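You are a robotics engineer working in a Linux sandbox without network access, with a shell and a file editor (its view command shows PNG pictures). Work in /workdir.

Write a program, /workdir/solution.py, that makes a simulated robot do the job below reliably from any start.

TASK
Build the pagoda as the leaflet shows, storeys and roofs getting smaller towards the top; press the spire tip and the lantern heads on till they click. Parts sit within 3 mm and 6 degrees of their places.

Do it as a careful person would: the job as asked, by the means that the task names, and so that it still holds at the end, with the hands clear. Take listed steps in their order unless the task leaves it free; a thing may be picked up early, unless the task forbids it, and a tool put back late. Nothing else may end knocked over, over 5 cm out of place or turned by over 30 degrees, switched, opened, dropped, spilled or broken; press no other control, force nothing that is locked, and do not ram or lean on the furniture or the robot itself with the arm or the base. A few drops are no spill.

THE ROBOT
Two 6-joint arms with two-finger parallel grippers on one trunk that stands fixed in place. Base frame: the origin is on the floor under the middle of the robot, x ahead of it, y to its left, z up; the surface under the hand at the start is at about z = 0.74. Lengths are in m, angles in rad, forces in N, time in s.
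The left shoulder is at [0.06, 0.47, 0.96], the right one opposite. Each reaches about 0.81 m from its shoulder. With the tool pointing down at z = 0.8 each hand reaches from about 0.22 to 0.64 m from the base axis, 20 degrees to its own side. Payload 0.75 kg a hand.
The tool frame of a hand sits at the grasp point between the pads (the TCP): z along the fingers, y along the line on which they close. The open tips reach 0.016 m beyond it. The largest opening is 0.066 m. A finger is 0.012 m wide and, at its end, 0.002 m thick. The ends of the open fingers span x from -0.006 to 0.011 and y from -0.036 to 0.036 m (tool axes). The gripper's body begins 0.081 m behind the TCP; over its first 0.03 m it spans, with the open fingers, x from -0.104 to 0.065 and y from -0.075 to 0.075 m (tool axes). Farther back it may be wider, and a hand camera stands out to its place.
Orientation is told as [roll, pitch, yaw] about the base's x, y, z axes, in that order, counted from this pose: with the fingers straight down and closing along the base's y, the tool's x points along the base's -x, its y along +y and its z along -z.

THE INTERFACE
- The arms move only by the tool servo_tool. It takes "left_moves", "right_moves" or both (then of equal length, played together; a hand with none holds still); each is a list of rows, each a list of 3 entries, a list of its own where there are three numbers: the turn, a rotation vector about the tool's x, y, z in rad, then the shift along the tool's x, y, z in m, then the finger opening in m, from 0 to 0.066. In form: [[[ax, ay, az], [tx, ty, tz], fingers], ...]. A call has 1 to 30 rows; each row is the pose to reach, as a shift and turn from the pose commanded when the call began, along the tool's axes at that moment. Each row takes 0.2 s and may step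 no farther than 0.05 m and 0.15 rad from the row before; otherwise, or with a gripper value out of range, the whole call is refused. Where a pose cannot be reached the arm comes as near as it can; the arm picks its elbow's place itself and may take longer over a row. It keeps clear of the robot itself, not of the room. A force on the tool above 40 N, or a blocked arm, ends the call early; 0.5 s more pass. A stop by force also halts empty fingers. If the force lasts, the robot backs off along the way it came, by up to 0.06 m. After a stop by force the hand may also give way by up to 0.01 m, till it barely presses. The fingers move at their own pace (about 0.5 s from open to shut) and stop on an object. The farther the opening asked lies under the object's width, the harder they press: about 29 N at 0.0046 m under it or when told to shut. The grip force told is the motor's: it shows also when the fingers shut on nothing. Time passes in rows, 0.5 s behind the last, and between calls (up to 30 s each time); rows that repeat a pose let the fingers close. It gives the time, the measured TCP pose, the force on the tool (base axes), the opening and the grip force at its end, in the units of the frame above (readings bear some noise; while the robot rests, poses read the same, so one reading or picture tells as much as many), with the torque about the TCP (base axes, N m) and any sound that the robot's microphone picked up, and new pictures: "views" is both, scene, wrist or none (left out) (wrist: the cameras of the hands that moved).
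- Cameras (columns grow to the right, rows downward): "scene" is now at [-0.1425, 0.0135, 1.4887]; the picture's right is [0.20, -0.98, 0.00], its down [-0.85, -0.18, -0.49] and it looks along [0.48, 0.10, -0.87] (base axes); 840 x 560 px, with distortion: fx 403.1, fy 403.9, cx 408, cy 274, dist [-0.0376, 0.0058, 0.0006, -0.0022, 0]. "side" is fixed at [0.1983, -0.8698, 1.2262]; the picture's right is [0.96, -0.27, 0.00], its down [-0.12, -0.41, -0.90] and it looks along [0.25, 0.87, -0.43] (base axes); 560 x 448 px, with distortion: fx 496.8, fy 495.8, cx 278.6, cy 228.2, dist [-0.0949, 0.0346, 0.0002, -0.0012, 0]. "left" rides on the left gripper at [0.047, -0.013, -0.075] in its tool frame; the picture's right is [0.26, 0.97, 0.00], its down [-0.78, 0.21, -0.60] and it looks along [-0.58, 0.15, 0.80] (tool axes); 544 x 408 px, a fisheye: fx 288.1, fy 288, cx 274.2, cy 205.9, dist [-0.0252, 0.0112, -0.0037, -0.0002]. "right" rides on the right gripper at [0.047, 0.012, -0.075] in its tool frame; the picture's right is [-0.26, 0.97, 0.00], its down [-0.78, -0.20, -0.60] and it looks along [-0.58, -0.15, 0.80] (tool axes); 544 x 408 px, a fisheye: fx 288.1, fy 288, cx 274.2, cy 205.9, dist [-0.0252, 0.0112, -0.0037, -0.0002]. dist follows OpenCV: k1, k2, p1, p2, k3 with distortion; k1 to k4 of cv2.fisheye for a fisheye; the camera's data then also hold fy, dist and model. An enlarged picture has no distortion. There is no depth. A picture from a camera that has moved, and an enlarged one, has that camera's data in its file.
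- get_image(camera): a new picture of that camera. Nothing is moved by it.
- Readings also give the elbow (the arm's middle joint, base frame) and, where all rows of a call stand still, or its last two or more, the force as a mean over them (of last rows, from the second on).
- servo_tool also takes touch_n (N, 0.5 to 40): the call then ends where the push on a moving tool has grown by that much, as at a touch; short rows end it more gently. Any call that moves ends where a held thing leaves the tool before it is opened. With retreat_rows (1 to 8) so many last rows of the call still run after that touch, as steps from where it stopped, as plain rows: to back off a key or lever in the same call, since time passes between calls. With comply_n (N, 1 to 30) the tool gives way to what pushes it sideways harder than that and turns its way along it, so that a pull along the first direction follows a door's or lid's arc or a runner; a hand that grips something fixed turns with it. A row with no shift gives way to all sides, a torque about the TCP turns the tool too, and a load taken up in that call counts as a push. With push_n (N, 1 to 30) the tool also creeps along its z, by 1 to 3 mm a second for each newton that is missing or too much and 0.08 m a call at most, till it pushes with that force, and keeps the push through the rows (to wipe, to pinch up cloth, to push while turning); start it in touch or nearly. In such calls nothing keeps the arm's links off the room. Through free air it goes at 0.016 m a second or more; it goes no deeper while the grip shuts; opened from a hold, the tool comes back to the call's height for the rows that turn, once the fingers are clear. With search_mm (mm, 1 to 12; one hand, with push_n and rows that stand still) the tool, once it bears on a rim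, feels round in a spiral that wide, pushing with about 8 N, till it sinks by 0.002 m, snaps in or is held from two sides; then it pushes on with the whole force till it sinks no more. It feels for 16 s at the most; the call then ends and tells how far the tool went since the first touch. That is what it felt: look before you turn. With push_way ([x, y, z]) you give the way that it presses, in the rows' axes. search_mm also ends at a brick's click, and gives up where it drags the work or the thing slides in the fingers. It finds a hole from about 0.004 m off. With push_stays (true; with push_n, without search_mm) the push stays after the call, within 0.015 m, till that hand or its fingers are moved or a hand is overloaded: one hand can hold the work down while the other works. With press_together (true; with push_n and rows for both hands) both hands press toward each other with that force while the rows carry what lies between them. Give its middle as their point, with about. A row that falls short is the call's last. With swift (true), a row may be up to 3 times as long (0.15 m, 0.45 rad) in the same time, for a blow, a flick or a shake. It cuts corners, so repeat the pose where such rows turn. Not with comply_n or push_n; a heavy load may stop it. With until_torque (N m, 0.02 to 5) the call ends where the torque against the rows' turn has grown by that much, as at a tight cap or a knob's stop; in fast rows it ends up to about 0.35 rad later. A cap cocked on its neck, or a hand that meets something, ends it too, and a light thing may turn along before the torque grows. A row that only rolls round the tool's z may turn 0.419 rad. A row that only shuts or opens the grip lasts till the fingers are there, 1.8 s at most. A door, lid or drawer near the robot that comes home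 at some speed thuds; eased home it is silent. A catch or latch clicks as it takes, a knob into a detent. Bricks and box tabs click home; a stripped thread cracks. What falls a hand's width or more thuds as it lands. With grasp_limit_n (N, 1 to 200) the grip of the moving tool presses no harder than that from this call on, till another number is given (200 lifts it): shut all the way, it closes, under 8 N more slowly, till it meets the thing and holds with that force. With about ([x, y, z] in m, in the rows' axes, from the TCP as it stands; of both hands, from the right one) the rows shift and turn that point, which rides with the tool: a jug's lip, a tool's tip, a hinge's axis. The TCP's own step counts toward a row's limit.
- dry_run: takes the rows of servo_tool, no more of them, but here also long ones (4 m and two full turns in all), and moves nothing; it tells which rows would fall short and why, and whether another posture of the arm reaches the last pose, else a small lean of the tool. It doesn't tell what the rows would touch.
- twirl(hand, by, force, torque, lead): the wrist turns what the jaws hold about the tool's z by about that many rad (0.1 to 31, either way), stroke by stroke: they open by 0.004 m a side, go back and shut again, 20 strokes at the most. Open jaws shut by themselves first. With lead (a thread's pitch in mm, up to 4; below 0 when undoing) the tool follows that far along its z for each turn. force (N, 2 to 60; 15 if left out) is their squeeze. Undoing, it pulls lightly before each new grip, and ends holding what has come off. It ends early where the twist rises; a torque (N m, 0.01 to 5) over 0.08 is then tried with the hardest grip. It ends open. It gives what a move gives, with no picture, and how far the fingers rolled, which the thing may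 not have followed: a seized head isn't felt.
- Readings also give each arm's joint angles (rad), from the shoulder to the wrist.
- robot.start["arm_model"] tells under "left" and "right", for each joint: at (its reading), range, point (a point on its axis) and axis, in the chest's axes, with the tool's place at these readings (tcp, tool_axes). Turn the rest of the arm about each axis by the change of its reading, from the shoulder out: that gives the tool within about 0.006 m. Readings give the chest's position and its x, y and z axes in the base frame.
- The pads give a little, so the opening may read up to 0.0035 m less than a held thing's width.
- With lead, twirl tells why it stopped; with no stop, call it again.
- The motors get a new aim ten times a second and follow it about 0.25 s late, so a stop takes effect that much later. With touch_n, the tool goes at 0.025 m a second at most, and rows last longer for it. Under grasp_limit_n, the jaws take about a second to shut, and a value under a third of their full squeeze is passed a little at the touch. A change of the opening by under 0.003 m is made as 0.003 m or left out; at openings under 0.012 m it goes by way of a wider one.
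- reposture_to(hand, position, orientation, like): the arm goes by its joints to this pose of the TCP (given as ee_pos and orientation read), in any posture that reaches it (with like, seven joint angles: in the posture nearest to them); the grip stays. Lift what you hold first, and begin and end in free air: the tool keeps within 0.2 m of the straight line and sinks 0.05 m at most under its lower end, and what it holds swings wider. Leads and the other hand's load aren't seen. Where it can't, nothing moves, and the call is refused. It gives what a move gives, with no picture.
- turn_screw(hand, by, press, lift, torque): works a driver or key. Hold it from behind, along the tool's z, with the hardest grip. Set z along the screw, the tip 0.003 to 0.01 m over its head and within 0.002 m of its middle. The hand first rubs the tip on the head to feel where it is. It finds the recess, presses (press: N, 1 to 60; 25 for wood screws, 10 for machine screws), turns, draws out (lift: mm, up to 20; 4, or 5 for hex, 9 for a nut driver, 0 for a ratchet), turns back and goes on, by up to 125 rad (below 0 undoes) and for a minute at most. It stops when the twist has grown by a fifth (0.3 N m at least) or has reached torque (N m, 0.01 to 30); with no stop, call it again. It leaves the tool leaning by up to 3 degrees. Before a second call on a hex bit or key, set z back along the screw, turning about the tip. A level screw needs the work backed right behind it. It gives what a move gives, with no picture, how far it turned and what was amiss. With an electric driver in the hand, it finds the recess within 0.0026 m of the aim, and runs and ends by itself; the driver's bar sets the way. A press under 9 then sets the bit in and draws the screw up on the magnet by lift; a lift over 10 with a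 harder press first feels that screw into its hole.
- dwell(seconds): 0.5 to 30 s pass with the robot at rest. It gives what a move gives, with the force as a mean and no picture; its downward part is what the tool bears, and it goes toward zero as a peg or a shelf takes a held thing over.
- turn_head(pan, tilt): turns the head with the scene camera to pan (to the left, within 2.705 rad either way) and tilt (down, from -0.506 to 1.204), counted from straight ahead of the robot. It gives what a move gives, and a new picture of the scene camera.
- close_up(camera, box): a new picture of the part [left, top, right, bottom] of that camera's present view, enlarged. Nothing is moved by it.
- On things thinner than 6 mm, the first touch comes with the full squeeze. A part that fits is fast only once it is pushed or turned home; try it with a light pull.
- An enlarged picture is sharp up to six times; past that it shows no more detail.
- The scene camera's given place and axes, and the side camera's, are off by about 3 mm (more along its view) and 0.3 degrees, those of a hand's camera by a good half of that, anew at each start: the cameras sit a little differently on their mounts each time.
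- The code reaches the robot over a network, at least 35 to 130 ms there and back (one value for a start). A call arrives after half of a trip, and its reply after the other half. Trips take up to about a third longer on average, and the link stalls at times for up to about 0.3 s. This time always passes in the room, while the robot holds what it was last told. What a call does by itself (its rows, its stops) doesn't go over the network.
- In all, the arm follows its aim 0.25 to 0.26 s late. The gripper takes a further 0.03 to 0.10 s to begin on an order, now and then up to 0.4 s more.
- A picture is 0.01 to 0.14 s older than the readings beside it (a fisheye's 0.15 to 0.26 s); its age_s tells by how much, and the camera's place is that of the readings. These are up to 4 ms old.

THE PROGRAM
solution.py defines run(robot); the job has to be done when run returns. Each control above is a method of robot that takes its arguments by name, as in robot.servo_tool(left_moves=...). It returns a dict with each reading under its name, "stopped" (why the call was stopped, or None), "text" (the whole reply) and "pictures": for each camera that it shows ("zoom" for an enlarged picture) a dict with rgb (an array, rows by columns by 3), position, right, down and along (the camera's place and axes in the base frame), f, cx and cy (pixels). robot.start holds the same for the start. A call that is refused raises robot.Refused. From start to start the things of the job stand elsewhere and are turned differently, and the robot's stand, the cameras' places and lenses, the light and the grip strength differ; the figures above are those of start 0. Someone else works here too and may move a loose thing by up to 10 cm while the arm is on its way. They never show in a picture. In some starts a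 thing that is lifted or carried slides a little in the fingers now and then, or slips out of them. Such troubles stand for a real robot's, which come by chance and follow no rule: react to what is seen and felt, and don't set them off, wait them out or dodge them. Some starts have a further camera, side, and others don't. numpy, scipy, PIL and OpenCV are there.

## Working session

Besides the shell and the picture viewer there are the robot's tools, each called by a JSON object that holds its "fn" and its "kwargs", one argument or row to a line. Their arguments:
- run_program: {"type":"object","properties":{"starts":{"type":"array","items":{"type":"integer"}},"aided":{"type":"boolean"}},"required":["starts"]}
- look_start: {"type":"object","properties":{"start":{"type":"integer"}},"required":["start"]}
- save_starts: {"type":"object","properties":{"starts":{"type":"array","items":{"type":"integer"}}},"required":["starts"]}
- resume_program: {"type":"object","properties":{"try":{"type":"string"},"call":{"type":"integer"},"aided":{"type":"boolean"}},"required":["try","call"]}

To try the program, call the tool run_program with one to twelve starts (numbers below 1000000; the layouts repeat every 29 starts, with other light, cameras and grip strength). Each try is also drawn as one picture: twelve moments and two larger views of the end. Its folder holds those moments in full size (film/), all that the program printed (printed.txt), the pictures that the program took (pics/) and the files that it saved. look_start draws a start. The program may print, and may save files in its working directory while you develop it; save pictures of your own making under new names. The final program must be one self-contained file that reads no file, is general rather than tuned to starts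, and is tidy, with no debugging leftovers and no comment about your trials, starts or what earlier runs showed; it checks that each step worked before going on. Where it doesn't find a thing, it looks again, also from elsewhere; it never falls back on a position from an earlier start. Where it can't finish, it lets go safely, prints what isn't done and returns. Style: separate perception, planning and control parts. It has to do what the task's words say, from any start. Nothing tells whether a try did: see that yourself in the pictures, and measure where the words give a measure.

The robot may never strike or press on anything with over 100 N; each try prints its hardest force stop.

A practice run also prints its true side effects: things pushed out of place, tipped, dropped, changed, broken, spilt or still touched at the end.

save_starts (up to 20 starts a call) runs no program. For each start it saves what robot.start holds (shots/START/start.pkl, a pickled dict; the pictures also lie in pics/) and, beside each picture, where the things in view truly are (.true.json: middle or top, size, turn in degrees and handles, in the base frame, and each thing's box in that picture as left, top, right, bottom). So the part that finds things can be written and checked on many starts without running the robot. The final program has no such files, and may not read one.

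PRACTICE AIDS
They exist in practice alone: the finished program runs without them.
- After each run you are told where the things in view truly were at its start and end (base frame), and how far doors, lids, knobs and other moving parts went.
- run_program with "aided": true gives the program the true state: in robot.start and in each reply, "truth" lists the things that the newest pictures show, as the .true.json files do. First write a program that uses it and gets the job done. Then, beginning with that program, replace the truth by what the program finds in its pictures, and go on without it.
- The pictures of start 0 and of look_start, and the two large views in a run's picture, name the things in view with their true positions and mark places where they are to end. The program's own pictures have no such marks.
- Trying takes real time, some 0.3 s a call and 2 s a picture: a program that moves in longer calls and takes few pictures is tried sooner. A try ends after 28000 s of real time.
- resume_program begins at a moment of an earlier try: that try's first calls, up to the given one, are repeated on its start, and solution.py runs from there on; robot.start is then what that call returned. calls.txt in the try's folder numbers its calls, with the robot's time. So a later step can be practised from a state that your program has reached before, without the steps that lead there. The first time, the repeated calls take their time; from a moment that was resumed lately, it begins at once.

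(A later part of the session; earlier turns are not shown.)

```bash
cd /workdir; cat src/s3_world.py
```

```text
FIXTURES = ("leaflet", "roof tray", "parts tray")
# Things are searched for in this order, each group among what the groups before it leave unexplained.
SEARCH_ORDER = (("base",), ("leaflet",), ("roof tray", "parts tray"), tuple(f"roof {n}" for n in range(1, 6)),
                tuple(f"storey {n}" for n in range(1, 6)), ("spire", "ring 1", "ring 2", "ring 3", "tip"),
                ("stairs", "head 1", "head 2", "post 1", "post 2"))
WORK_AREA = np.array([[0.15, -0.8], [1.0, 1.1]])
SHARP = 1.5 / MM  # pixels per metre from which small parts show well
JOINT_ERROR = np.diag((np.array([0.7, 0.7, 0.9, 1.5, 2.0, 4.5]) * DEG) ** 2)
TOOL_ERROR = spread(1.2, 1.2, 1.2, 0.3, 0.3, 0.3)
PINCH, FINGERTIPS = np.array([[3.6, 0, 11], [3.6, 0, 15.5]]) * MM
FOREARM_SHAPE = Shape().solid(rectangle(90, 90, -30), rectangle(90, 90, 330))


def kind_of(name):
    return KINDS.get(name) or KINDS[name.rsplit(" ", 1)[0]]


class World:
    """What is known of the arms, the cameras and the things on the table, and how pictures change it."""

    def __init__(self, cameras):
        self.belief = Belief()
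        self.things, self.seated, self.mirages, self.table = set(), set(), [], WORK_AREA
        self.opening, self.hands, self.last_seen_from = {}, {}, {}
        self.belief.put("scene", None, np.eye(4), spread(3, 3, 4, 0.3, 0.3, 0.3))
        for side, (tool, camera) in cameras.items():
            self.belief.put(f"{side} arm", None, tool, JOINT_ERROR)
            self.belief.put(f"{side} hand", f"{side} arm", np.eye(4), TOOL_ERROR)
            self.belief.put(side, f"{side} hand", invert(tool) @ camera, spread(1.2, 1.2, 2, 0.15, 0.15, 0.15))
            self.last_seen_from[side] = tool
        self.pose = self.belief.pose

    def read_arm(self, side, q, opening):
        self.belief.read_joints(side, q)
        if abs(opening - self.opening.get(side, -1)) > 0.2 * MM:
            self.opening[side], self.hands[side] = opening, hand_shape(opening)

    def joints(self, side):
        return inverse(side, self.pose(f"{side} hand"))

    def age_arms(self):
        """What is known of a hand's error holds only near the posture it was learnt in."""
        for side in SIDES:
            tool = forward(side, self.belief.readings[side])
            way = untwist(invert(self.last_seen_from[side]) @ tool)
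            distance = norm(way[:3]) + 0.1 * norm(way[3:])
            if distance > 0.3 * MM:
                self.belief.fade(f"{side} hand", np.exp(-(distance / 0.25) ** 2 / 2 - 0.003), TOOL_ERROR)
                self.last_seen_from[side] = tool

    def held(self, side):
        return next((name for name in self.things if self.belief.parent[name] == f"{side} hand"), None)

    def mounted(self, name):
        return name in self.things and self.belief.parent[name] == "base"

    def loose(self, name):
        return name in self.things and self.belief.parent[name] is None

    def dismiss(self, name):
        """A close look has shown that a thing isn't there, whatever the head camera makes of that place."""
        self.things.remove(name)
        self.mirages.append((kind_of(name), spot(self.pose(name), kind_of(name).shape.centre)))

    def grasp(self, side, name, grip):
        """The fingers have closed on a part: it is now between their middles and square to them."""
        hand = f"{side} hand"
        self.belief.attach(name, hand)
        off = untwist(invert(grip @ shift(*PINCH)) @ invert(self.belief.local[name]) @ shift(*PINCH))
        centred = invert(grip @ shift(*PINCH) @ twist(off * [1, 0, 1, 0, 1, 0]) @ shift(*-PINCH))
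        self.belief.loosen(name, self.in_hand(name, 0.3, 3, 0.3, 3, 1, 3))
        self.belief.constrain(hand, name, centred, self.in_hand(name, 30, 0.25, 30, 0.7, 30, 0.5))

    def in_hand(self, name, *deviations):
        """Covariance of a held part from deviations in the tool's axes, about the fingertips."""
        carry = adjoint(invert(self.belief.local[name]) @ shift(*PINCH))
        return carry @ spread(*deviations) @ carry.T

    def on_floor(self, name, *deviations):
        """Covariance of a part from deviations in the base's axes."""
        carry = adjoint(invert(self.pose(name)) @ shift(*self.pose(name)[:3, 3]))
        return carry @ spread(*deviations) @ carry.T

    def rest_on_floor(self, name):
        """A part that was let go has sunk into its nearest rest."""
        pose, kind = self.pose(name), kind_of(name)
        rest = max(kind.rests, key=lambda each: -abs(each[2, 2] - pose[2, 2]))
        if abs(rest[2, 2]) < 0.9:
            pose = pose @ spin(2, np.arctan2(-pose[2, 1], -pose[2, 0]))
        self.belief.put(name, None, self.grounded(kind, pose, rest), kind.looseness(rest, 8))

    def grounded(self, kind, pose, rest):
        """The pose near this one in which a thing has this rest on the floor."""
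        footing = pose @ invert(rest)
        height = self.floor(footing[None, :2, 3])[0] if kind.shape.radius < 0.1 else TABLE
        return shift(*footing[:2, 3], height) @ spin(2, np.arctan2(footing[1, 0], footing[0, 0])) @ rest

    def seat(self, name, support, pose):
        """A part stands in its seat, which is at this pose, and may lean within its play."""
        seat, play = invert(self.pose(support)) @ pose, kind_of(name).play
        self.belief.put(name, "base", invert(self.pose("base")) @ pose, spread(5, 5, 5, 8, 8, 5))
        self.belief.constrain(support, name, seat, spread(0.3, 0.3, 0.4, play, play, 1))
        self.belief.loosen("base", spread(0.3, 0.3, 0, 0, 0, 0.2))
        self.seated.add(name)

    def relocate_base(self, view):
        """Searches for a base that was moved; what stands on it has gone along."""
        carried = {name for name in self.things if self.mounted(name)}
        self.things -= carried | {"base"}
        self.detect(view, ["base"])
        self.things |= carried | {"base"}

    def floor(self, places):
        """Height of the table, a tray or the base at places (x, y)."""
        points = np.c_[places, np.zeros(len(places))]
        height = np.full(len(places), TABLE)
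        for name, half, y, z in (("roof tray", (170, 135), 0, 6), ("parts tray", (160, 130), 0, 6),
                                 ("base", (83, 88), 0, 14), ("base", (42, 42), 25, 30)):
            if name in self.things:
                local = apply(invert(self.pose(name)), points + TABLE * UP)[:, :2] / MM - [0, y]
                height[(abs(local) < half).all(1)] = TABLE + z * MM
        return height

    def screens(self, view, point, radius, skip=()):
        """The shapes that may hide a ball given in the camera's axes, with their poses and margins."""
        to_camera = invert(self.pose(view.camera))
        found = [(kind_of(name).shape, to_camera @ self.pose(name), -0.8 * MM)
                 for name in sorted(self.things) if name not in skip]
        for side in SIDES:
            own = side == view.camera
            found.append((self.hands[side], to_camera @ self.pose(f"{side} hand"), (0.5 if own else 2.5) * MM))
            found += [] if own else [(FOREARM_SHAPE, to_camera @ frame, 0.0)
                                     for frame in links(side, self.joints(side))[1:3]]
        near = []
        for shape, pose, grow in found:
            centre = spot(pose, shape.centre)
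            along = np.clip(centre @ point / (point @ point), 0, 1)
            if norm(centre - along * point) < shape.radius + radius:
                near.append((shape, pose, grow))
        return near

    @contextlib.contextmanager
    def imagining(self, side, tool):
        """For a moment, believes the hand to be elsewhere."""
        real = self.belief.local[f"{side} arm"]
        self.belief.local[f"{side} arm"] = tool @ invert(self.belief.local[f"{side} hand"])
        yield
        self.belief.local[f"{side} arm"] = real

    @contextlib.contextmanager
    def without(self, names):
        """For a moment, believes these things to be gone."""
        real = self.things
        self.things = real - set(names)
        yield
        self.things = real

    def outline(self, view, name):
        shape, pose = kind_of(name).shape, invert(self.pose(view.camera)) @ self.pose(name)
        return Outline(view, shape, pose, self.screens(view, spot(pose, shape.centre), shape.radius, [name]))

    def calibrate(self, view):
        """Finds where a hand's camera sits, from the open fingers in its picture."""
        side = view.camera
        pose, jacobian = self.belief.relative(side, f"{side} hand")
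        cov = jacobian @ self.belief.cov @ jacobian.T + spread(0.15, 0.15, 0.15, 0.03, 0.03, 0.03)
        match = best_match(view, self.hands[side], pose, cov, [])
        if match and match.support > 0.25:
            self.belief.absorb(jacobian, cov, untwist(invert(pose) @ match.pose), match.information)

    def match(self, view, name, doubt=0.0):
        """Looks for a thing near where it is believed to be; doubt widens the search.

        The thinner a thing is, the less its size in the picture is trusted to tell its distance.
        """
        shape = kind_of(name).shape
        pose, jacobian = self.belief.relative(view.camera, name)
        depth = np.r_[spot(pose, shape.centre) @ pose[:3, :3] * 0.08 * MM / shape.corners[:, 0].max(), 0, 0, 0]
        cov = (jacobian @ self.belief.cov @ jacobian.T + spread(0.12, 0.12, 0.12, 0.1, 0.1, 0.1)
               + np.outer(depth, depth) + doubt)
        screens = self.screens(view, spot(pose, shape.centre), shape.radius, [name])
        return best_match(view, shape, pose, cov, screens), pose, jacobian, cov

    def observe(self, view, name, least=0.4, doubtful=False):
        """Updates the belief from one thing in a picture. Returns the match, or None if it isn't convincing.

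        A doubtful thing may have been nudged or have slid in the fingers, so it is also looked for farther off.
        """
        self.age_arms()
        match, pose, jacobian, cov = self.match(view, name)
        if doubtful and name not in self.seated:
            parent = self.belief.parent[name] or ""
            doubt = (self.in_hand(name, 3, 0.5, 3, 2, 8, 1) if parent.endswith("hand") else
                     self.on_floor(name, 3, 3, 2, 6, 6, 2) if parent else self.on_floor(name, 4, 4, 0.3, 0.5, 0.5, 5))
            wider = self.match(view, name, doubt)
            if wider[0] and wider[0].support > max(least, match.support + 0.08 if match else 0):
                self.belief.loosen(name, doubt)
                match, pose, jacobian, cov = wider
        if match is None or match.support < least or match.surprise > 60:
            return None
        self.belief.absorb(jacobian, cov, untwist(invert(pose) @ match.pose), match.information)
        return match

    def update(self, view, doubtful=()):
        """Observes the things that a picture should show. Returns those it shows, and those plainly missing.

        A false fit of the first thing would spoil all others, so a poor outcome is tried anew with another first.
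        """
        self.age_arms()
        outlines = {name: self.outline(view, name) for name in sorted(self.things)}
        weights = {name: len(outline) * min(outline.scale.mean() / SHARP, 1) ** 3
                   for name, outline in outlines.items() if len(outline) >= 12}
        names, best = sorted(weights, key=lambda name: -weights[name]), (-np.inf, self.belief.saved(), {})
        for first in names[:4]:
            before = self.belief.saved()
            matches = {name: self.observe(view, name, doubtful=name in doubtful)
                       for name in dict.fromkeys([first, *names])}
            quality = sum(weights[name] * match.support for name, match in matches.items() if match)
            if quality > 1.02 * best[0]:
                best = quality, self.belief.saved(), matches
            self.belief.restore(before)
            if quality > 0.7 * sum(weights.values()):
                break
        self.belief.restore(best[1])
        seen = {name for name, match in best[2].items() if match}
        return seen, {name for name in set(names) - seen if outlines[name].scale.mean() > 0.75 * SHARP
                      and len(outlines[name]) > max(25, 0.6 * outlines[name].total)}

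    def suppose(self, view, name, pose):
        """Tries whether a thing that has gone stands on the base at about this pose."""
        self.belief.put(name, "base", invert(self.pose("base")) @ pose, spread(2, 2, 3, 5, 5, 3))
        if self.observe(view, name, 0.6):
            self.things.add(name)
        return name in self.things

    def reconsider(self, view, name, steepest=180):
        """Tries whether a thing lies quite differently about the same middle, and tells if that fits better."""
        kind, parent, now = kind_of(name), self.belief.parent[name], self.match(view, name)[0]
        with self.without([name]):
            match = self.tumbled(view, kind, spot(self.pose(name), kind.shape.centre), steepest, parent is None)
        if match is None or match.visible < 0.5 or match.support < max(0.55, now.support + 0.1 if now else 0):
            return False
        self.enter(view, name, parent, self.pose(view.camera) @ match.pose, kind.about_middle(3, 4))
        return True

    def enter(self, view, name, parent, pose, cov):
        """Takes in a thing that a picture shows at about this pose."""
        kind = kind_of(name)
        if name.startswith("storey") and upside_down(view, kind.width, invert(self.pose(view.camera)) @ pose):
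            flip = shift(*2 * kind.shape.centre) @ UPSIDE_DOWN
            pose, cov = pose @ flip, adjoint(flip) @ cov @ adjoint(flip).T
        self.belief.put(name, parent, invert(self.pose(parent)) @ pose, cov)
        self.things.add(name)
        self.observe(view, name, 0.2)

    def floor_grid(self, view, step, height=0.0):
        """A grid of places over the table, where the picture shows them, and whether it does."""
        places = np.stack(np.meshgrid(*[np.arange(a, b, step) for a, b in self.table.T]), -1)
        points = np.c_[places.reshape(-1, 2), self.floor(places.reshape(-1, 2)) + height]
        seen = apply(invert(self.pose(view.camera)), points).reshape(*places.shape[:2], 3)
        return places, view.pixels(seen), view.shows(seen)

    def find_table(self, view):
        """The table is the largest patch of the colour that prevails in front of the robot."""
        places, pixels, shown = self.floor_grid(view, 0.005)
        hues, light = lookup(view.hues(), pixels), lookup(view.rgb, pixels).mean(-1)
        near = shown & (abs(places - [0.5, 0.15]) < [0.18, 0.55]).all(-1) & (light > 40)
        samples = hues[near][::20]
        wood = samples[(norm(samples[:, None] - samples, axis=-1) < 0.09).sum(1).argmax()]
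        alike = shown & (norm(hues - wood, axis=-1) < 0.16)
        alike &= light > 0.55 * np.median(light[alike])
        labels = cv2.connectedComponents(cv2.morphologyEx(alike.astype(np.uint8), cv2.MORPH_OPEN, np.ones((3, 3))))[1]
        top = labels == np.bincount(labels[labels > 0]).argmax()
        xs, ys = places[0, top.sum(0) > 0.1 * top.sum(0).max(), 0], places[top.sum(1) > 0.1 * top.sum(1).max(), 0, 1]
        self.table = np.array([[xs.min(), ys.min()], [xs.max(), ys.max()]])

    def colour_cast(self, view, hues, free):
        """How the hues of this picture differ from the nominal ones, judged by the bare table and trays."""
        places, pixels, shown = self.floor_grid(view, 0.01)
        shown &= lookup(free, pixels) > 0
        raised = self.floor(places[shown]) > TABLE
        casts = lookup(hues, pixels)[shown] - np.where(raised[:, None], HUES["tray"][:2], HUES["wood"][:2])
        casts = casts[::1 + len(casts) // 600]
        agreeing = norm(casts[:, None] - casts, axis=-1) < 0.07
        return casts[agreeing[agreeing.sum(1).argmax()]].mean(0) if len(casts) else np.zeros(2)

    def colour_seeds(self, view, kind, like, free, count):
        """Places on the floor where the picture has a patch of the kind's colour that nothing known explains."""
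        radius = kind.shape.radius
        height = spot(kind.rests[0], kind.shape.centre)[2]
        places, pixels, shown = self.floor_grid(view, np.clip(radius / 5, 0.003, 0.02), height)
        if not shown.any():
            return []
        distance = np.median(norm(np.c_[places[shown], np.full(shown.sum(), TABLE)] - self.pose(view.camera)[:3, 3],
                                  axis=1))
        width = 0.4 * radius * view.focal[0] / distance
        shrink = max(1.0, width / 4)
        small = cv2.resize(np.dstack([like, free]), None, fx=1 / shrink, fy=1 / shrink, interpolation=cv2.INTER_AREA)
        near, around = (lookup(cv2.GaussianBlur(small, (0, 0), k * width / shrink), pixels / shrink) for k in (1, 3))
        score = shown * (near[..., 0] - (radius < 0.04) * near[..., 1] * around[..., 0] / (around[..., 1] + 0.01))
        return peaks(places[score > 0.03], score[score > 0.03], 0.75 * radius, count)

    def edge_seeds(self, view, kind, rests, free, count):
        """Places on the floor where the picture has unexplained edges like those the kind would have there."""
        to_camera, height = invert(self.pose(view.camera)), self.pose(view.camera)[2, 3] - TABLE
        places, pixels, shown = self.floor_grid(view, 0.002, spot(kind.rests[0], kind.shape.centre)[2])
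        width = 1 + int(0.8 * kind.shape.radius * view.focal[0] / height)
        busy = lookup(cv2.blur(norm(view.grain(0), axis=2) * free, (width, width)) * free, pixels)[shown]
        busiest = np.argsort(-busy)[:min(30000, len(busy) // 3)]
        places, pixels = places[shown][busiest], pixels[shown][busiest]
        blocks, scores = places // (0.13 * height) @ [1, 1000], np.zeros(len(places))
        for block in np.unique(blocks):
            members = np.nonzero(blocks == block)[0]
            middle = members[norm(places[members] - places[members].mean(0), axis=1).argmin()]
            footing = to_camera @ shift(*places[middle], self.floor(places[None, middle])[0])
            for attitude in np.vstack([kind.headings(rest) @ rest for rest in rests]):
                outline = Outline(view, kind.shape, footing @ attitude, [])
                if len(outline) >= 10:
                    moved = outline.pixels + (pixels[members] - pixels[middle])[:, None]
                    support = outline.support(view, moved, 1.2 * MM * outline.scale.mean()) * lookup(free, moved)
                    scores[members] = np.maximum(scores[members], support.mean(1))
        return peaks(places[scores > 0.05], scores[scores > 0.05], 0.75 * kind.shape.radius, count)

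    def resting_fits(self, view, kind, seeds, rests, draws):
        """Fits of a kind that rests on the floor at its seeds, as (match, pose, covariance)."""
        shape, to_camera, found = kind.shape, invert(self.pose(view.camera)), []
        for place in seeds:
            footing = self.grounded(kind, shift(*place), np.eye(4))
            screens = self.screens(view, spot(to_camera @ footing, shape.centre), 1.5 * shape.radius)
            tries = []
            for rest in rests:
                cov = kind.looseness(rest, 0.24 * shape.radius / MM)
                for yaw in kind.headings(rest)[:1 if kind is KINDS["leaflet"] else None]:
                    tries += [(score, pose, blur, rest, cov) for score, pose, blur in
                              guesses(view, shape, to_camera @ footing @ yaw @ rest, cov, screens, 2, draws)]
            for _, pose, blur, rest, cov in sorted(tries, key=lambda entry: -entry[0])[:5]:
                if match := refine(view, shape, pose, pose, cov, screens, blur):
                    found.append((match, self.grounded(kind, invert(to_camera) @ match.pose, rest),
                                  kind.looseness(rest, 8)))
        return found

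    def tumbled(self, view, kind, middle, steepest=180, settling=True):
        """The best fit of a kind that lies about a point, tilted any way; None if there is none."""
        shape, size = kind.shape, kind.shape.radius / MM
        place = invert(self.pose(view.camera)) @ shift(*middle)
        screens = self.screens(view, place[:3, 3], 1.5 * shape.radius)
        tries = [guess for attitude in kind.tumbles(steepest) for guess in guesses(
            view, shape, place @ attitude @ shift(*-shape.centre), kind.about_middle(0.16 * size, 5), screens, 1, 300)]
        matches = [best_match(view, shape, pose, kind.about_middle(0.08 * size, 6), screens, 2)
                   for _, pose, _ in sorted(tries, key=lambda entry: -entry[0])[:16]]
        match = max(filter(None, matches), key=lambda each: each.support * min(1.0, 0.4 + each.visible), default=None)
        if match and settling:
            return best_match(view, shape, self.settled(view, shape, match.pose), kind.about_middle(1, 2), screens, 2)
        return match

    def settled(self, view, shape, pose):
        """A pose in a camera's axes, slid along the line of sight to where the shape rests on something."""
        ray, slides = spot(pose, shape.centre), np.arange(-0.05, 0.05, 0.001)
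        poses = np.array([shift(*slide * ray / norm(ray)) @ pose for slide in slides])
        points = apply(self.pose(view.camera) @ poses, np.vstack([shape.corners, shape.points[::3]]))
        gap = np.min([points[..., 2] - TABLE] + [kind_of(name).shape.distance(apply(invert(self.pose(name)), points))
                                                 for name in self.things], axis=(0, 2))
        return poses[np.argmin(abs(gap) + 0.1 * abs(slides))]

    def unexplained(self, view, names):
        """The pixels over the table that neither these things nor the hands fill."""
        mask = np.zeros(view.size[::-1], np.float32)

        def fill(points, value):
            points = points[view.shows(points, -view.size.max())]
            if len(points) > 2:
                cv2.fillConvexPoly(mask, cv2.convexHull(view.pixels(points).astype(np.int32)), value)

        places = self.floor_grid(view, 0.01)[0].reshape(-1, 2)
        fill(apply(invert(self.pose(view.camera)), np.c_[places, np.full(len(places), TABLE)]), 1)
        shapes = [(kind_of(name).shape, name) for name in names] + [(self.hands[s], f"{s} hand") for s in SIDES]
        for shape, node in shapes:
            for corners in shape.pieces:
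                fill(apply(self.belief.relative(view.camera, node)[0], corners), 0)
        return mask

    def overlaps(self, kind, pose):
        """Whether a thing at this pose would stand inside another. Only slim things fit into the trays' holders."""
        core = apply(pose, kind.shape.centre + 0.7 * (kind.shape.corners - kind.shape.centre))
        core = np.vstack([core, core.mean(0)])
        for name in self.things:
            local = apply(invert(self.pose(name)), core)
            if not name.endswith("tray"):
                if kind_of(name).shape.distance(local).min() < -1.5 * MM:
                    return True
            elif "tray" in kind.colours:
                if norm(local[-1, :2]) < 0.2:
                    return True
            elif name == "parts tray":
                if any(norm(local[-1, :2] / MM - [x, y]) < radius and kind.width / MM > 2 * bore
                       for x, y, radius, bore, _ in HOLDERS):
                    return True
        return False

    def candidates(self, view, kind, like, free, effort, count):
        """Places where a picture may show a thing of a kind, as (score, pose, covariance)."""
        shape, rests = kind.shape, kind.rests if effort == 2 else kind.rests[:kind.usual]
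        core = shape.centre + 0.7 * (shape.outline(np.array([1.0, 0, 0]))[0] - shape.centre)

        def score(match):
            colour = lookup(like, view.pixels(apply(match.pose, core))[None]).mean()
            return match.support * min(1.0, 0.3 + 2 * colour) * min(1.0, 0.4 + match.visible) * (match.visible > 0.4)

        seeds = self.colour_seeds(view, kind, like, free, count)
        if shape.radius < 0.03 and (effort or kind is KINDS["post"]):
            seeds += self.edge_seeds(view, kind, rests, free, count // 2)
        found = [(score(match), pose, cov) for match, pose, cov in
                 self.resting_fits(view, kind, seeds, rests, 3000 if effort == 1 else 1000)]
        if effort == 2 and found and kind.grips is not None:
            middles = [spot(self.grounded(kind, shift(*place), rests[0]), shape.centre) for place in seeds[:2]]
            middles += peaks(np.array([spot(pose, shape.centre) for _, pose, _ in found]),
                             np.array([entry[0] for entry in found]), shape.radius, 3)
            for match in filter(None, (self.tumbled(view, kind, middle) for middle in middles)):
                found.append((0.85 * score(match), self.pose(view.camera) @ match.pose, kind.about_middle(3, 4)))
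        return found

    def detect_group(self, view, hues, missing, effort):
        """Enters the best fits for the missing things of one group; tells whether there was any."""
        free = self.unexplained(view, [name for name in self.things if not name.endswith("tray")
                                       and (name != "base" or effort < 2)])
        balanced, found, before = hues - self.colour_cast(view, hues, free).astype(np.float32), [], len(self.things)
        for kind in dict.fromkeys(map(kind_of, missing)):
            like = likeness(balanced, kind.colours, 1.5 if effort else 1.0).astype(np.float32) * free
            count = (3 if kind.shape.radius > 0.1 else 8 + len(missing)) * (2 if effort else 1)
            found += [(*entry, kind) for entry in self.candidates(view, kind, like, free, effort, count)]
        least = (0.6, 0.55, 0.45)[effort]
        for score, pose, cov, kind in sorted(found, key=lambda entry: -entry[0]):
            name = next((name for name in missing if kind_of(name) is kind and name not in self.things), None)
            mirage = view.camera == "scene" and any(other is kind and norm(centre - spot(pose, kind.shape.centre)) < 0.012
                                                    for other, centre in self.mirages)
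            if name and score > least and not mirage and not self.overlaps(kind, pose):
                self.enter(view, name, None, pose, cov)
                if score < 0.7 and kind.grips is not None:
                    self.reconsider(view, name)
                least = max(least, 0.7 * score)
        return len(self.things) > before

    def detect(self, view, wanted):
        """Searches a picture for things. Effort 1 takes colours less strictly; effort 2 also tries all attitudes."""
        hues = view.hues()
        for effort, group in itertools.product(range(3), SEARCH_ORDER):
            while missing := [name for name in group if name in wanted and name not in self.things]:
                if not self.detect_group(view, hues, missing, effort):
                    break
```

```bash
cd /workdir; cat src/s4_planning.py
```

```text
# ======================================================================================================
# Planning
# ======================================================================================================

HOVER = 0.035
FAR = 0.03
HOP_COST = 3.0
TOWER_FOOT = np.array([0, 25, 30])
SKEWS = np.array([0, 10, -10, 20, -20, 30, -30]) * DEG
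SPARE = np.array([0.2, 0.05, 0.2, 0.2, 0.2, 0.2])
PARKED = {side: inverse(side, shift(0.1, 0.78 * sign, 1.1) @ spin(2, 1.45 * sign) @ TOOL_DOWN)
          for side, sign in zip(SIDES, (1, -1))}
FOREARM_BALLS = np.array([[0, 0, z, 0.045] for z in np.linspace(0, FOREARM, 6)])
ROBOT_BODY = Shape().solid(*[rectangle(500, 1300, z, x=-75) for z in (0, 835)])
for shoulder in SHOULDER.values():
    ROBOT_BODY.solid(*[rectangle(190, 190, z, y=shoulder[1] / MM, x=shoulder[0] / MM) for z in (835, 1000)])


@dataclass
class Step:
    """A step of the leaflet. The part engages `depth` above its seat on the support, and ends over `below`."""
    part: str
    support: str
    seat: np.ndarray
    depth: float
    clicks: bool
    below: str


def leaflet_steps():
    def step(part, support, x, y, z, depth, clicks=False, below=None):
        return Step(part, support, np.array([x, y, z]) * MM, depth * MM, clicks, below or support)

    steps = [step("stairs", "base", 0, -30.5, 6, 8)]
    steps += [step(f"post {n}", "base", x, -68, 6, 8) for n, x in ((1, -62), (2, 62))]
    steps += [step(f"head {n}", f"post {n}", 0, 0, 30, 9, True) for n in (1, 2)]
    for n in range(1, 6):
        steps.append(step(f"storey {n}", f"roof {n - 1}", 0, 0, 22, 10) if n > 1 else
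                     step("storey 1", "base", *TOWER_FOOT, 10))
        steps.append(step(f"roof {n}", f"storey {n}", 0, 0, 16, 8))
    steps.append(step("spire", "roof 5", 0, 0, 22, 16))
    for n in (1, 2, 3):
        steps.append(step(f"ring {n}", "spire", 0, 0, 4 + 12 * n, 58 - 12 * n, below=steps[-1].part))
    return steps + [step("tip", "spire", 0, 0, 52, 10, True, "ring 3")]


def raised(pose, height):
    return shift(z=height) @ pose


def standoff(kind, grips):
    """How far the tool has to draw back from a grip to be clear of the part."""
    return np.maximum(HOVER, 0.03 - apply(invert(grips), kind.shape.corners)[..., 2].min(-1))


def levelled(kind, pose):
    """A round part that lies, turned about its own axis so that its y axis is level."""
    if kind.folds < ROUND or abs(pose[2, 2]) > 0.9:
        return pose
    return pose @ spin(2, np.arctan2(pose[2, 1], pose[2, 0]))


def seat_pose(world, step):
    """Where a part is to end: upright on its support, and as square to the base as the play allows."""
    support, base = world.pose(step.support), world.pose("base")
    seat = shift(*support[:3, 3] - base[:3, 3]) @ base @ shift(*step.seat)
    if kind_of(step.part).folds < 4 or kind_of(step.part).folds == ROUND:
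        return seat
    yaw = np.arctan2(*(base[:3, :2].T @ support[:3, 0])[::-1])
    return seat @ spin(2, yaw - np.clip((yaw + np.pi / 4) % (np.pi / 2) - np.pi / 4, -0.6 * DEG, 0.6 * DEG))


def lean_offset(world, step):
    """How far aside of its seat a part engages, as its support leans."""
    return (spot(world.pose(step.support), step.seat + step.depth * UP) - seat_pose(world, step)[:3, 3])[:2]


def plumb_offset(world, step):
    """How far aside of its seat a storey or roof is aimed, so that the play of the joints doesn't add up."""
    way = 1.5 * (spot(world.pose("base"), TOWER_FOOT * MM) - seat_pose(world, step)[:3, 3])[:2]
    return way * min(1.0, 1.2 * MM / (norm(way) + 1e-9)) * (kind_of(step.part).folds == 4)


def posture_cost(side, tools):
    """How awkward tool poses are for an arm; infinite where it can't take them."""
    q = inverse(side, tools)
    bend, lean = q[..., 2] - CRANK, np.arccos(np.clip(-tools[..., 2, 2], -1, 1))
    sight = np.arccos(np.clip(0.47 * tools[..., 2, 0] - 0.88 * tools[..., 2, 2], -1, 1))
    cost = ((lean / 0.7) ** 2 + (tools[..., 2, 1] / 0.15) ** 2 + (sight / 1.2) ** 4 + (0.5 / (bend + 1e-6)) ** 3
            + (q[..., 1] / 1.1) ** 12 + (q[..., 3] / 1.5) ** 2 + (0.35 / (q[..., 4] + 1e-6)) ** 2
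            + (q[..., 5] / 2.7) ** 10)
    possible = (bend > 0.3) & (q[..., 4] > 0.25) & ((q > JOINT_LOW + SPARE) & (q < JOINT_HIGH - SPARE)).all(-1)
    return np.where(possible, cost, np.inf)


def gaps(world, side, q, probes, skip=(), extra=()):
    """For each posture, how far the arm keeps from the table and from each thing, the latter counted up to FAR."""
    frames = links(side, q)
    centres = np.concatenate([apply(frames[-1], probes[:, :3]), apply(frames[2], FOREARM_BALLS[:, :3])], 1)
    radii = np.broadcast_to(np.r_[probes[:, 3], FOREARM_BALLS[:, 3]], centres.shape[:2])
    found = [(centres[..., 2] - TABLE - radii).min(1)]
    things = [(kind_of(name).shape, world.pose(name)) for name in world.things if name not in skip]
    low, high = (centres - radii[..., None]).min(0), (centres + radii[..., None]).max(0)
    for shape, pose in [*things, *extra, (ROBOT_BODY, np.eye(4))]:
        corners = apply(pose, shape.corners)
        close = np.maximum(corners.min(0) - high, low - corners.max(0)).max(-1) < FAR
        points, radius = centres[:, close], radii[:, close]
        gap = np.maximum(corners.min(0) - points, points - corners.max(0)).max(-1) - radius
        near = gap < FAR
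        gap[near] = np.maximum(gap[near], shape.distance(apply(invert(pose), points[near])) - radius[near])
        found.append(gap.min(1, initial=FAR))
    return np.array(found).T


def cramp_cost(gap):
    """The cost of working at these gaps; infinite where the hand would touch something."""
    return np.where(gap > 0.6 * MM, (2 * MM / np.maximum(gap, 0.6 * MM)) ** 2, np.inf).sum(-1)


def carried_probes(world, side, opening):
    """Balls in the tool's axes that cover the hand and what it holds."""
    probes, name = hand_probes(opening), world.held(side)
    if name is None:
        return probes
    shape = kind_of(name).shape
    points = apply(world.belief.local[name], shape.points[::1 + len(shape.points) // 50])
    return np.vstack([probes, np.c_[points, np.full(len(points), MM)]])


def densify(side, postures, stride, turn):
    """Adds postures in between, so that the tool's steps stay under a stride and a turn."""
    dense = [postures[0]]
    for a, b in zip(postures, postures[1:]):
        tools = forward(side, np.linspace(a, b, 9))
        steps = invert(tools[:-1]) @ tools[1:]
        angle = np.arccos(np.clip((np.trace(steps, axis1=1, axis2=2) - 2) / 2, -1, 1))
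        count = np.ceil(8 * max(norm(steps[:, :3, 3], axis=1).max() / stride, angle.max() / turn, 1e-3))
        dense += list(np.linspace(a, b, int(count) + 1)[1:])
    return np.array(dense)


def transit(world, side, goal, opening):
    """Joint angles along a short way to the goal that keeps clear of everything; None if there is no such way."""
    start, chance = world.joints(side), np.random.default_rng(0)
    probes, skip = carried_probes(world, side, max(opening, world.opening[side])), [world.held(side)]

    def lifted(q, height):
        tool, via = forward(side, q), q.copy()
        via[:3] = inverse(side, raised(tool, max(0.0, height - tool[2, 3])))[:3]
        via[2] = max(via[2], CRANK + 0.3)
        via[4] = np.clip(q[4] + q[1] + q[2] - via[1] - via[2], 0.3, 2.0)
        return via

    options = [[start, goal]]
    for height in np.arange(0.82, 1.2, 0.04):
        first, last = lifted(start, height), lifted(goal, height)
        options += [[start, first, goal], [start, last, goal], [start, first, last, goal]]
        for _ in range(12):
            middle = (first + last) / 2 + chance.normal(size=6) * [0.25, 0.3, 0.35, 0, 0.3, 0]
            options.append([start, first, np.clip(middle, [-2, -1.2, 0.5, -3, 0.3, -3], JOINT_HIGH - 0.2), last, goal])
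    lengths = [norm(np.diff(option, axis=0) * [5, 5, 3, 1, 1, 0.3], axis=1).sum() + 0.1 * len(option)
               for option in options]
    best = -np.inf, None
    for index in np.argsort(lengths):
        path = densify(side, options[index], 0.012, 0.1)
        gap = gaps(world, side, path, probes, skip)
        gone = np.r_[0, np.cumsum(norm(np.diff(forward(side, path)[:, :3, 3], axis=0), axis=1))][:, None]
        wanted = np.minimum(gap[0] + 0.25 * gone, gap[-1] + 0.25 * (gone[-1] - gone)) - 2 * MM
        spare = (gap - np.minimum(wanted, np.r_[0.07, np.full(gap.shape[1] - 1, 0.025)])).min()
        if spare > best[0] and (gap > np.minimum(np.minimum(gap[0], gap[-1]) - 2 * MM, 2 * MM)).all():
            best = spare, np.array(options[index])
        if spare >= 0:
            break
    return best[1]


def free_places(world, name, vacated):
    """Footings on the table and the trays with room for the part, where both arms come nearest."""
    cell, origin = 0.002, world.table[0]
    free = np.zeros(((world.table[1] - origin) / cell).astype(int)[::-1], np.uint8)
    free[8:-8, 8:-8] = 1
    for other in world.things - {vacated} - {world.held(side) for side in SIDES}:
        for piece in kind_of(other).shape.pieces[other.endswith("tray"):]:
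            cells = (apply(world.pose(other), piece)[:, :2] - origin) / cell
            cv2.fillConvexPoly(free, cv2.convexHull(cells.round().astype(np.int32)), 0)
    room = cv2.distanceTransform(free, cv2.DIST_L2, 5) * cell - 0.9 * kind_of(name).shape.radius
    rows, columns = np.nonzero(room > 0.008)
    places = origin + cell * np.c_[columns, rows]
    merit = 2 * np.minimum(room[rows, columns], 0.03) - np.max([norm(places - at[:2], axis=1)
                                                                for at in SHOULDER.values()], 0)
    found = np.array(peaks(places, merit, 0.035, 40)).reshape(-1, 2)
    return np.array([shift(*place, z) for place, z in zip(found, world.floor(found))])


@dataclass
class Hold:
    """A hand at a part: the part's pose, the tool's pose in the part's axes, and the opening to come and go with."""
    side: str
    pose: np.ndarray
    grip: np.ndarray
    opening: float


class Route:
    """The easiest way to bring a part to its seat: in one go, or putting it down on the way to change the grip.

    The states are the seat, the part's present pose and poses on the floor. Their costs for each hand and grip
    are first judged by the arm's posture alone; those on the best way are then checked for room, until all are.
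    A route aside ends anywhere on the floor. With a skew, the part is taken as if it were turned by that much.
    A wary route takes a part with the fingers wide, and doesn't trust a grip that it finds.
    """

    def __init__(self, world, step, aside=False, wary=False, skew=0.0):
        name = self.name = step.part
        self.world, self.step, self.kind, self.aside, self.skew = world, step, kind_of(name), aside, skew
        holder = next((side for side in SIDES if world.held(side) == name), None)
        self.grips, self.extras = self.kind.grips, (24, 17, 11, 6) if skew or wary else (11, 6)
        if holder:
            self.grips = np.vstack([self.grips, [invert(world.belief.local[name])]])
        self.local = self.kind.turns @ self.grips[:, None]
        centre = spot(world.pose(name), self.kind.shape.centre)
        here = shift(*centre) @ spin(2, skew) @ shift(*-centre) @ levelled(self.kind, world.pose(name))
        self.poses = np.array([here if aside else seat_pose(world, step), here])
        self.lifts, self.care = {0: step.depth + 0.02}, {0: 2.5 if step.clicks else 1.0}
        self.costs = np.vstack([self.posture_costs(pose[None], self.lifts.get(k, HOVER)).min(-1) * self.care.get(k, 1)
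                                for k, pose in enumerate(self.poses)])
        self.holds = {}
        if holder:
            self.costs[0, :, -1] += 100 * wary
            self.costs[1] = np.inf
            self.costs[1, SIDES.index(holder), -1], self.holds[1] = 0, None
        self.cost, self.legs = self.solve()
        if self.cost > 2 * HOP_COST and np.isfinite(self.costs[1]).any():
            self.add_stations()
            self.cost, self.legs = self.solve()

    def posture_costs(self, poses, lift):
        """Costs by pose, hand, grip and turn, for poses that differ only along the floor."""
        attitude = poses[0] @ self.local
        usable = (attitude[..., 2, 2] < 0.1) & (abs(attitude[..., 2, 1]) < 0.45)
        tools = poses[:, None] @ self.local[usable]
        backed = tools.copy()
        backed[..., 3] -= tools[..., 2] * standoff(self.kind, self.local[usable])[:, None]
        costs = np.full((len(poses), 2) + usable.shape, np.inf, np.float32)
        for hand, side in enumerate(SIDES):
            costs[:, hand, usable] = np.max([posture_cost(side, each) for each in (tools, backed, raised(tools, lift))], 0)
        return costs

    def add_stations(self):
        footings = free_places(self.world, self.name, None if self.aside else self.name)
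        for rest in self.kind.rests[:2] if len(footings) else ():
            upright = rest[2, 2] > 0.99
            if upright and self.name == "spire":
                continue
            poses = (footings[:, None] @ self.kind.headings(rest) @ rest).reshape(-1, 4, 4)
            self.poses = np.vstack([self.poses, poses])
            self.costs = np.vstack([self.costs, self.posture_costs(poses, HOVER).min(-1) + 1.5 * (not upright)])

    def check(self, state):
        """Adds the cost of cramped room to a state, and keeps the best turn and opening for each grip."""
        pose, lift = self.poses[state], self.lifts.get(state, HOVER)
        postures = self.posture_costs(pose[None], lift)[0] * self.care.get(state, 1)
        openings = [min(self.kind.width + extra * MM, 0.066) for extra in self.extras]
        costs = np.stack([postures] * len(openings), -1)
        itself = self.kind.shape, self.world.pose(self.name) if state == 1 else pose
        for (hand, side), (k, opening) in itertools.product(enumerate(SIDES), enumerate(openings)):
            usable = postures[hand] < 12 * self.care.get(state, 1)
            costs[hand, ~usable, k] = np.inf
            if usable.any():
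                gap = np.min([gaps(self.world, side, inverse(side, raised(pose @ self.local[usable], height)),
                                   hand_probes(opening), [self.name], [itself])
                              for height in (0, lift / 2)], 0)
                costs[hand, usable, k] += cramp_cost(gap)
                if state == 0 and self.kind.knob:
                    costs[hand, usable, k] += cramp_cost(gaps(self.world, side, inverse(side, pose @ self.local[usable]),
                                                              hand_probes(self.kind.width), [self.name]))
        costs = costs.reshape(2, len(self.grips), -1)
        self.costs[state] += costs.min(-1) - np.nan_to_num(postures.min(-1), posinf=0)
        self.holds[state] = [[Hold(side, pose, self.local[grip, best // len(openings)], openings[best % len(openings)])
                              for grip, best in enumerate(costs[hand].argmin(-1))] for hand, side in enumerate(SIDES)]

    def solve(self):
        """The total cost, and the legs as (state from, state to, hand, grip)."""
        while True:
            costs = self.costs.reshape(len(self.costs), -1)
            ends = np.arange(len(costs)) > 1 if self.aside else np.arange(len(costs)) == 0
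            ahead = [np.where(ends, 0, np.inf)]
            for _ in range(1 if self.aside else 3):
                ahead.append(np.where(ends, 0, (costs + (costs + ahead[-1][:, None]).min(0)).min(1) + HOP_COST))
                total, ahead[-1][1] = ahead[-1][1], np.inf
            if np.isinf(total):
                return total, []
            legs, state = [], 1
            for rest in ahead[-2::-1]:
                if not ends[state]:
                    target, grip = np.unravel_index((costs[state] + costs + rest[:, None]).argmin(), costs.shape)
                    legs.append((state, target, *divmod(grip, len(self.grips))))
                    state = target
            unchecked = {state for leg in legs for state in leg[:2]} - set(self.holds)
            if not unchecked:
                return total, legs
            for state in unchecked:
                self.check(state)

    def first_leg(self):
        """How to take the part (None if it is held), how to put it down, and whether that is on its seat."""
        source, target, hand, grip = self.legs[0]
        return self.holds[source] and self.holds[source][hand][grip], self.holds[target][hand][grip], target == 0


def plan(world, steps, step, wary):
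    """The route for a step's part or, if another part is in its way, the route aside for that one; else None."""
    name, shape, seat = step.part, kind_of(step.part).shape, seat_pose(world, step)

    def distance(other, pose):
        return shape.distance(apply(invert(pose) @ world.pose(other.part), kind_of(other.part).shape.points)).min()

    def nearness(other):
        return min(distance(other, seat), distance(other, world.pose(name)))

    def first_route(wanted, **options):
        routes = (Route(world, wanted, skew=skew, **options) for skew in SKEWS[:None if world.loose(wanted.part) else 1])
        return next((route for route in routes if route.legs), None)

    loose = sorted((other for other in steps if other is not step and world.loose(other.part)), key=nearness)
    near = [other for other in loose if nearness(other) < 0.12]
    for count in range(len(near) + 1):
        if all(distance(other, seat) > 2 * MM for other in near[count:]):
            with world.without(other.part for other in near[:count]):
                route = first_route(step, wary=wary)
            if route and count:
                return first_route(near[count - 1] if world.loose(name) else step, aside=True)
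            if route:
                return route
    return None


def pressing_pose(world, step):
    """The upright pose that has its knob where the part has it."""
    knob = kind_of(step.part).knob * MM * UP
    return shift(*spot(world.pose(step.part), knob) - knob)


def pressing_holds(world, step):
    """Ways to set the fingertips on a part's knob. The best press straight, and close along the way it leans."""
    kind, pose, opening, found = kind_of(step.part), pressing_pose(world, step), 0.02, []
    aside = (pose - seat_pose(world, step))[:3, 3] * [1, 1, 0]
    for side in SIDES:
        heading = spin(2, np.arctan2(*(pose[:2, 3] - SHOULDER[side][:2])[::-1]))
        local = (heading @ kind.turns @ grips((kind.knob + 1,), 0)[:, None]).reshape(-1, 4, 4)
        local = local[local[:, 2, 2] < -0.6]
        q = inverse(side, pose @ local)
        costs = (np.maximum(posture_cost(side, pose @ local), posture_cost(side, raised(pose @ local, 0.02)))
                 + (q[:, 3] / 0.3) ** 2 + (norm(np.cross(local[:, :3, 1], aside), axis=1) / (2 * MM)) ** 2
                 + cramp_cost(gaps(world, side, q, hand_probes(opening), [step.part])))
        found += [(cost, Hold(side, pose, grip, opening)) for cost, grip in zip(costs, local) if np.isfinite(cost)]
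    return [hold for _, hold in sorted(found, key=lambda entry: entry[0])]


def lookouts(world, around):
    """Hands and tool poses for looking over the table from above, the nearest to a place first."""
    found = []
    for place in itertools.product(*[np.arange(low + 0.07, high, 0.17) for low, high in world.table.T]):
        options = []
        for side in SIDES:
            heading = shift(*place, TABLE) @ spin(2, np.arctan2(*(place - SHOULDER[side][:2])[::-1]))
            tools = (heading @ spin(2, np.array([[0], [np.pi / 2], [-np.pi / 2]])) @ spin(1, np.arange(-4, 3) * 0.2)
                     @ shift(z=0.14) @ TOOL_DOWN).reshape(-1, 4, 4)
            clear = gaps(world, side, inverse(side, tools), hand_probes(0.066)).min(1) > 0.02
            options += [(cost, side, tool) for cost, tool in zip(posture_cost(side, tools[clear]), tools[clear])]
        cost, side, tool = min(options, key=lambda entry: entry[0], default=(np.inf, None, None))
        if np.isfinite(cost):
            found.append((norm(place - around[:2]), side, tool))
    return [entry[1:] for entry in sorted(found, key=lambda entry: entry[0])]


def viewpoint(world, view, tool, name):
    """A tool pose near this one from which the hand's camera sees as much of a thing as the load lets it."""
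    side = view.camera
    tools = np.array([tool] + [shift(far * np.cos(angle), far * np.sin(angle), rise) @ tool
                               for far in (0.025, 0.05, 0.08, 0.11) for rise in (0, 0.03)
                               for angle in np.arange(8) * np.pi / 4])
    gap = gaps(world, side, inverse(side, tools), carried_probes(world, side, world.opening[side]),
               [world.held(side)]).min(1)
    tools = tools[(np.isfinite(posture_cost(side, tools)) & (gap > 0.012)) | (np.arange(len(tools)) == 0)]
    merits = []
    for candidate in tools:
        with world.imagining(side, candidate):
            outline = world.outline(view, name)
        merits.append(min(len(outline) / outline.total, 0.7) - 3 * norm((candidate - tool)[:3, 3]))
    return tools[np.argmax(merits)]
```

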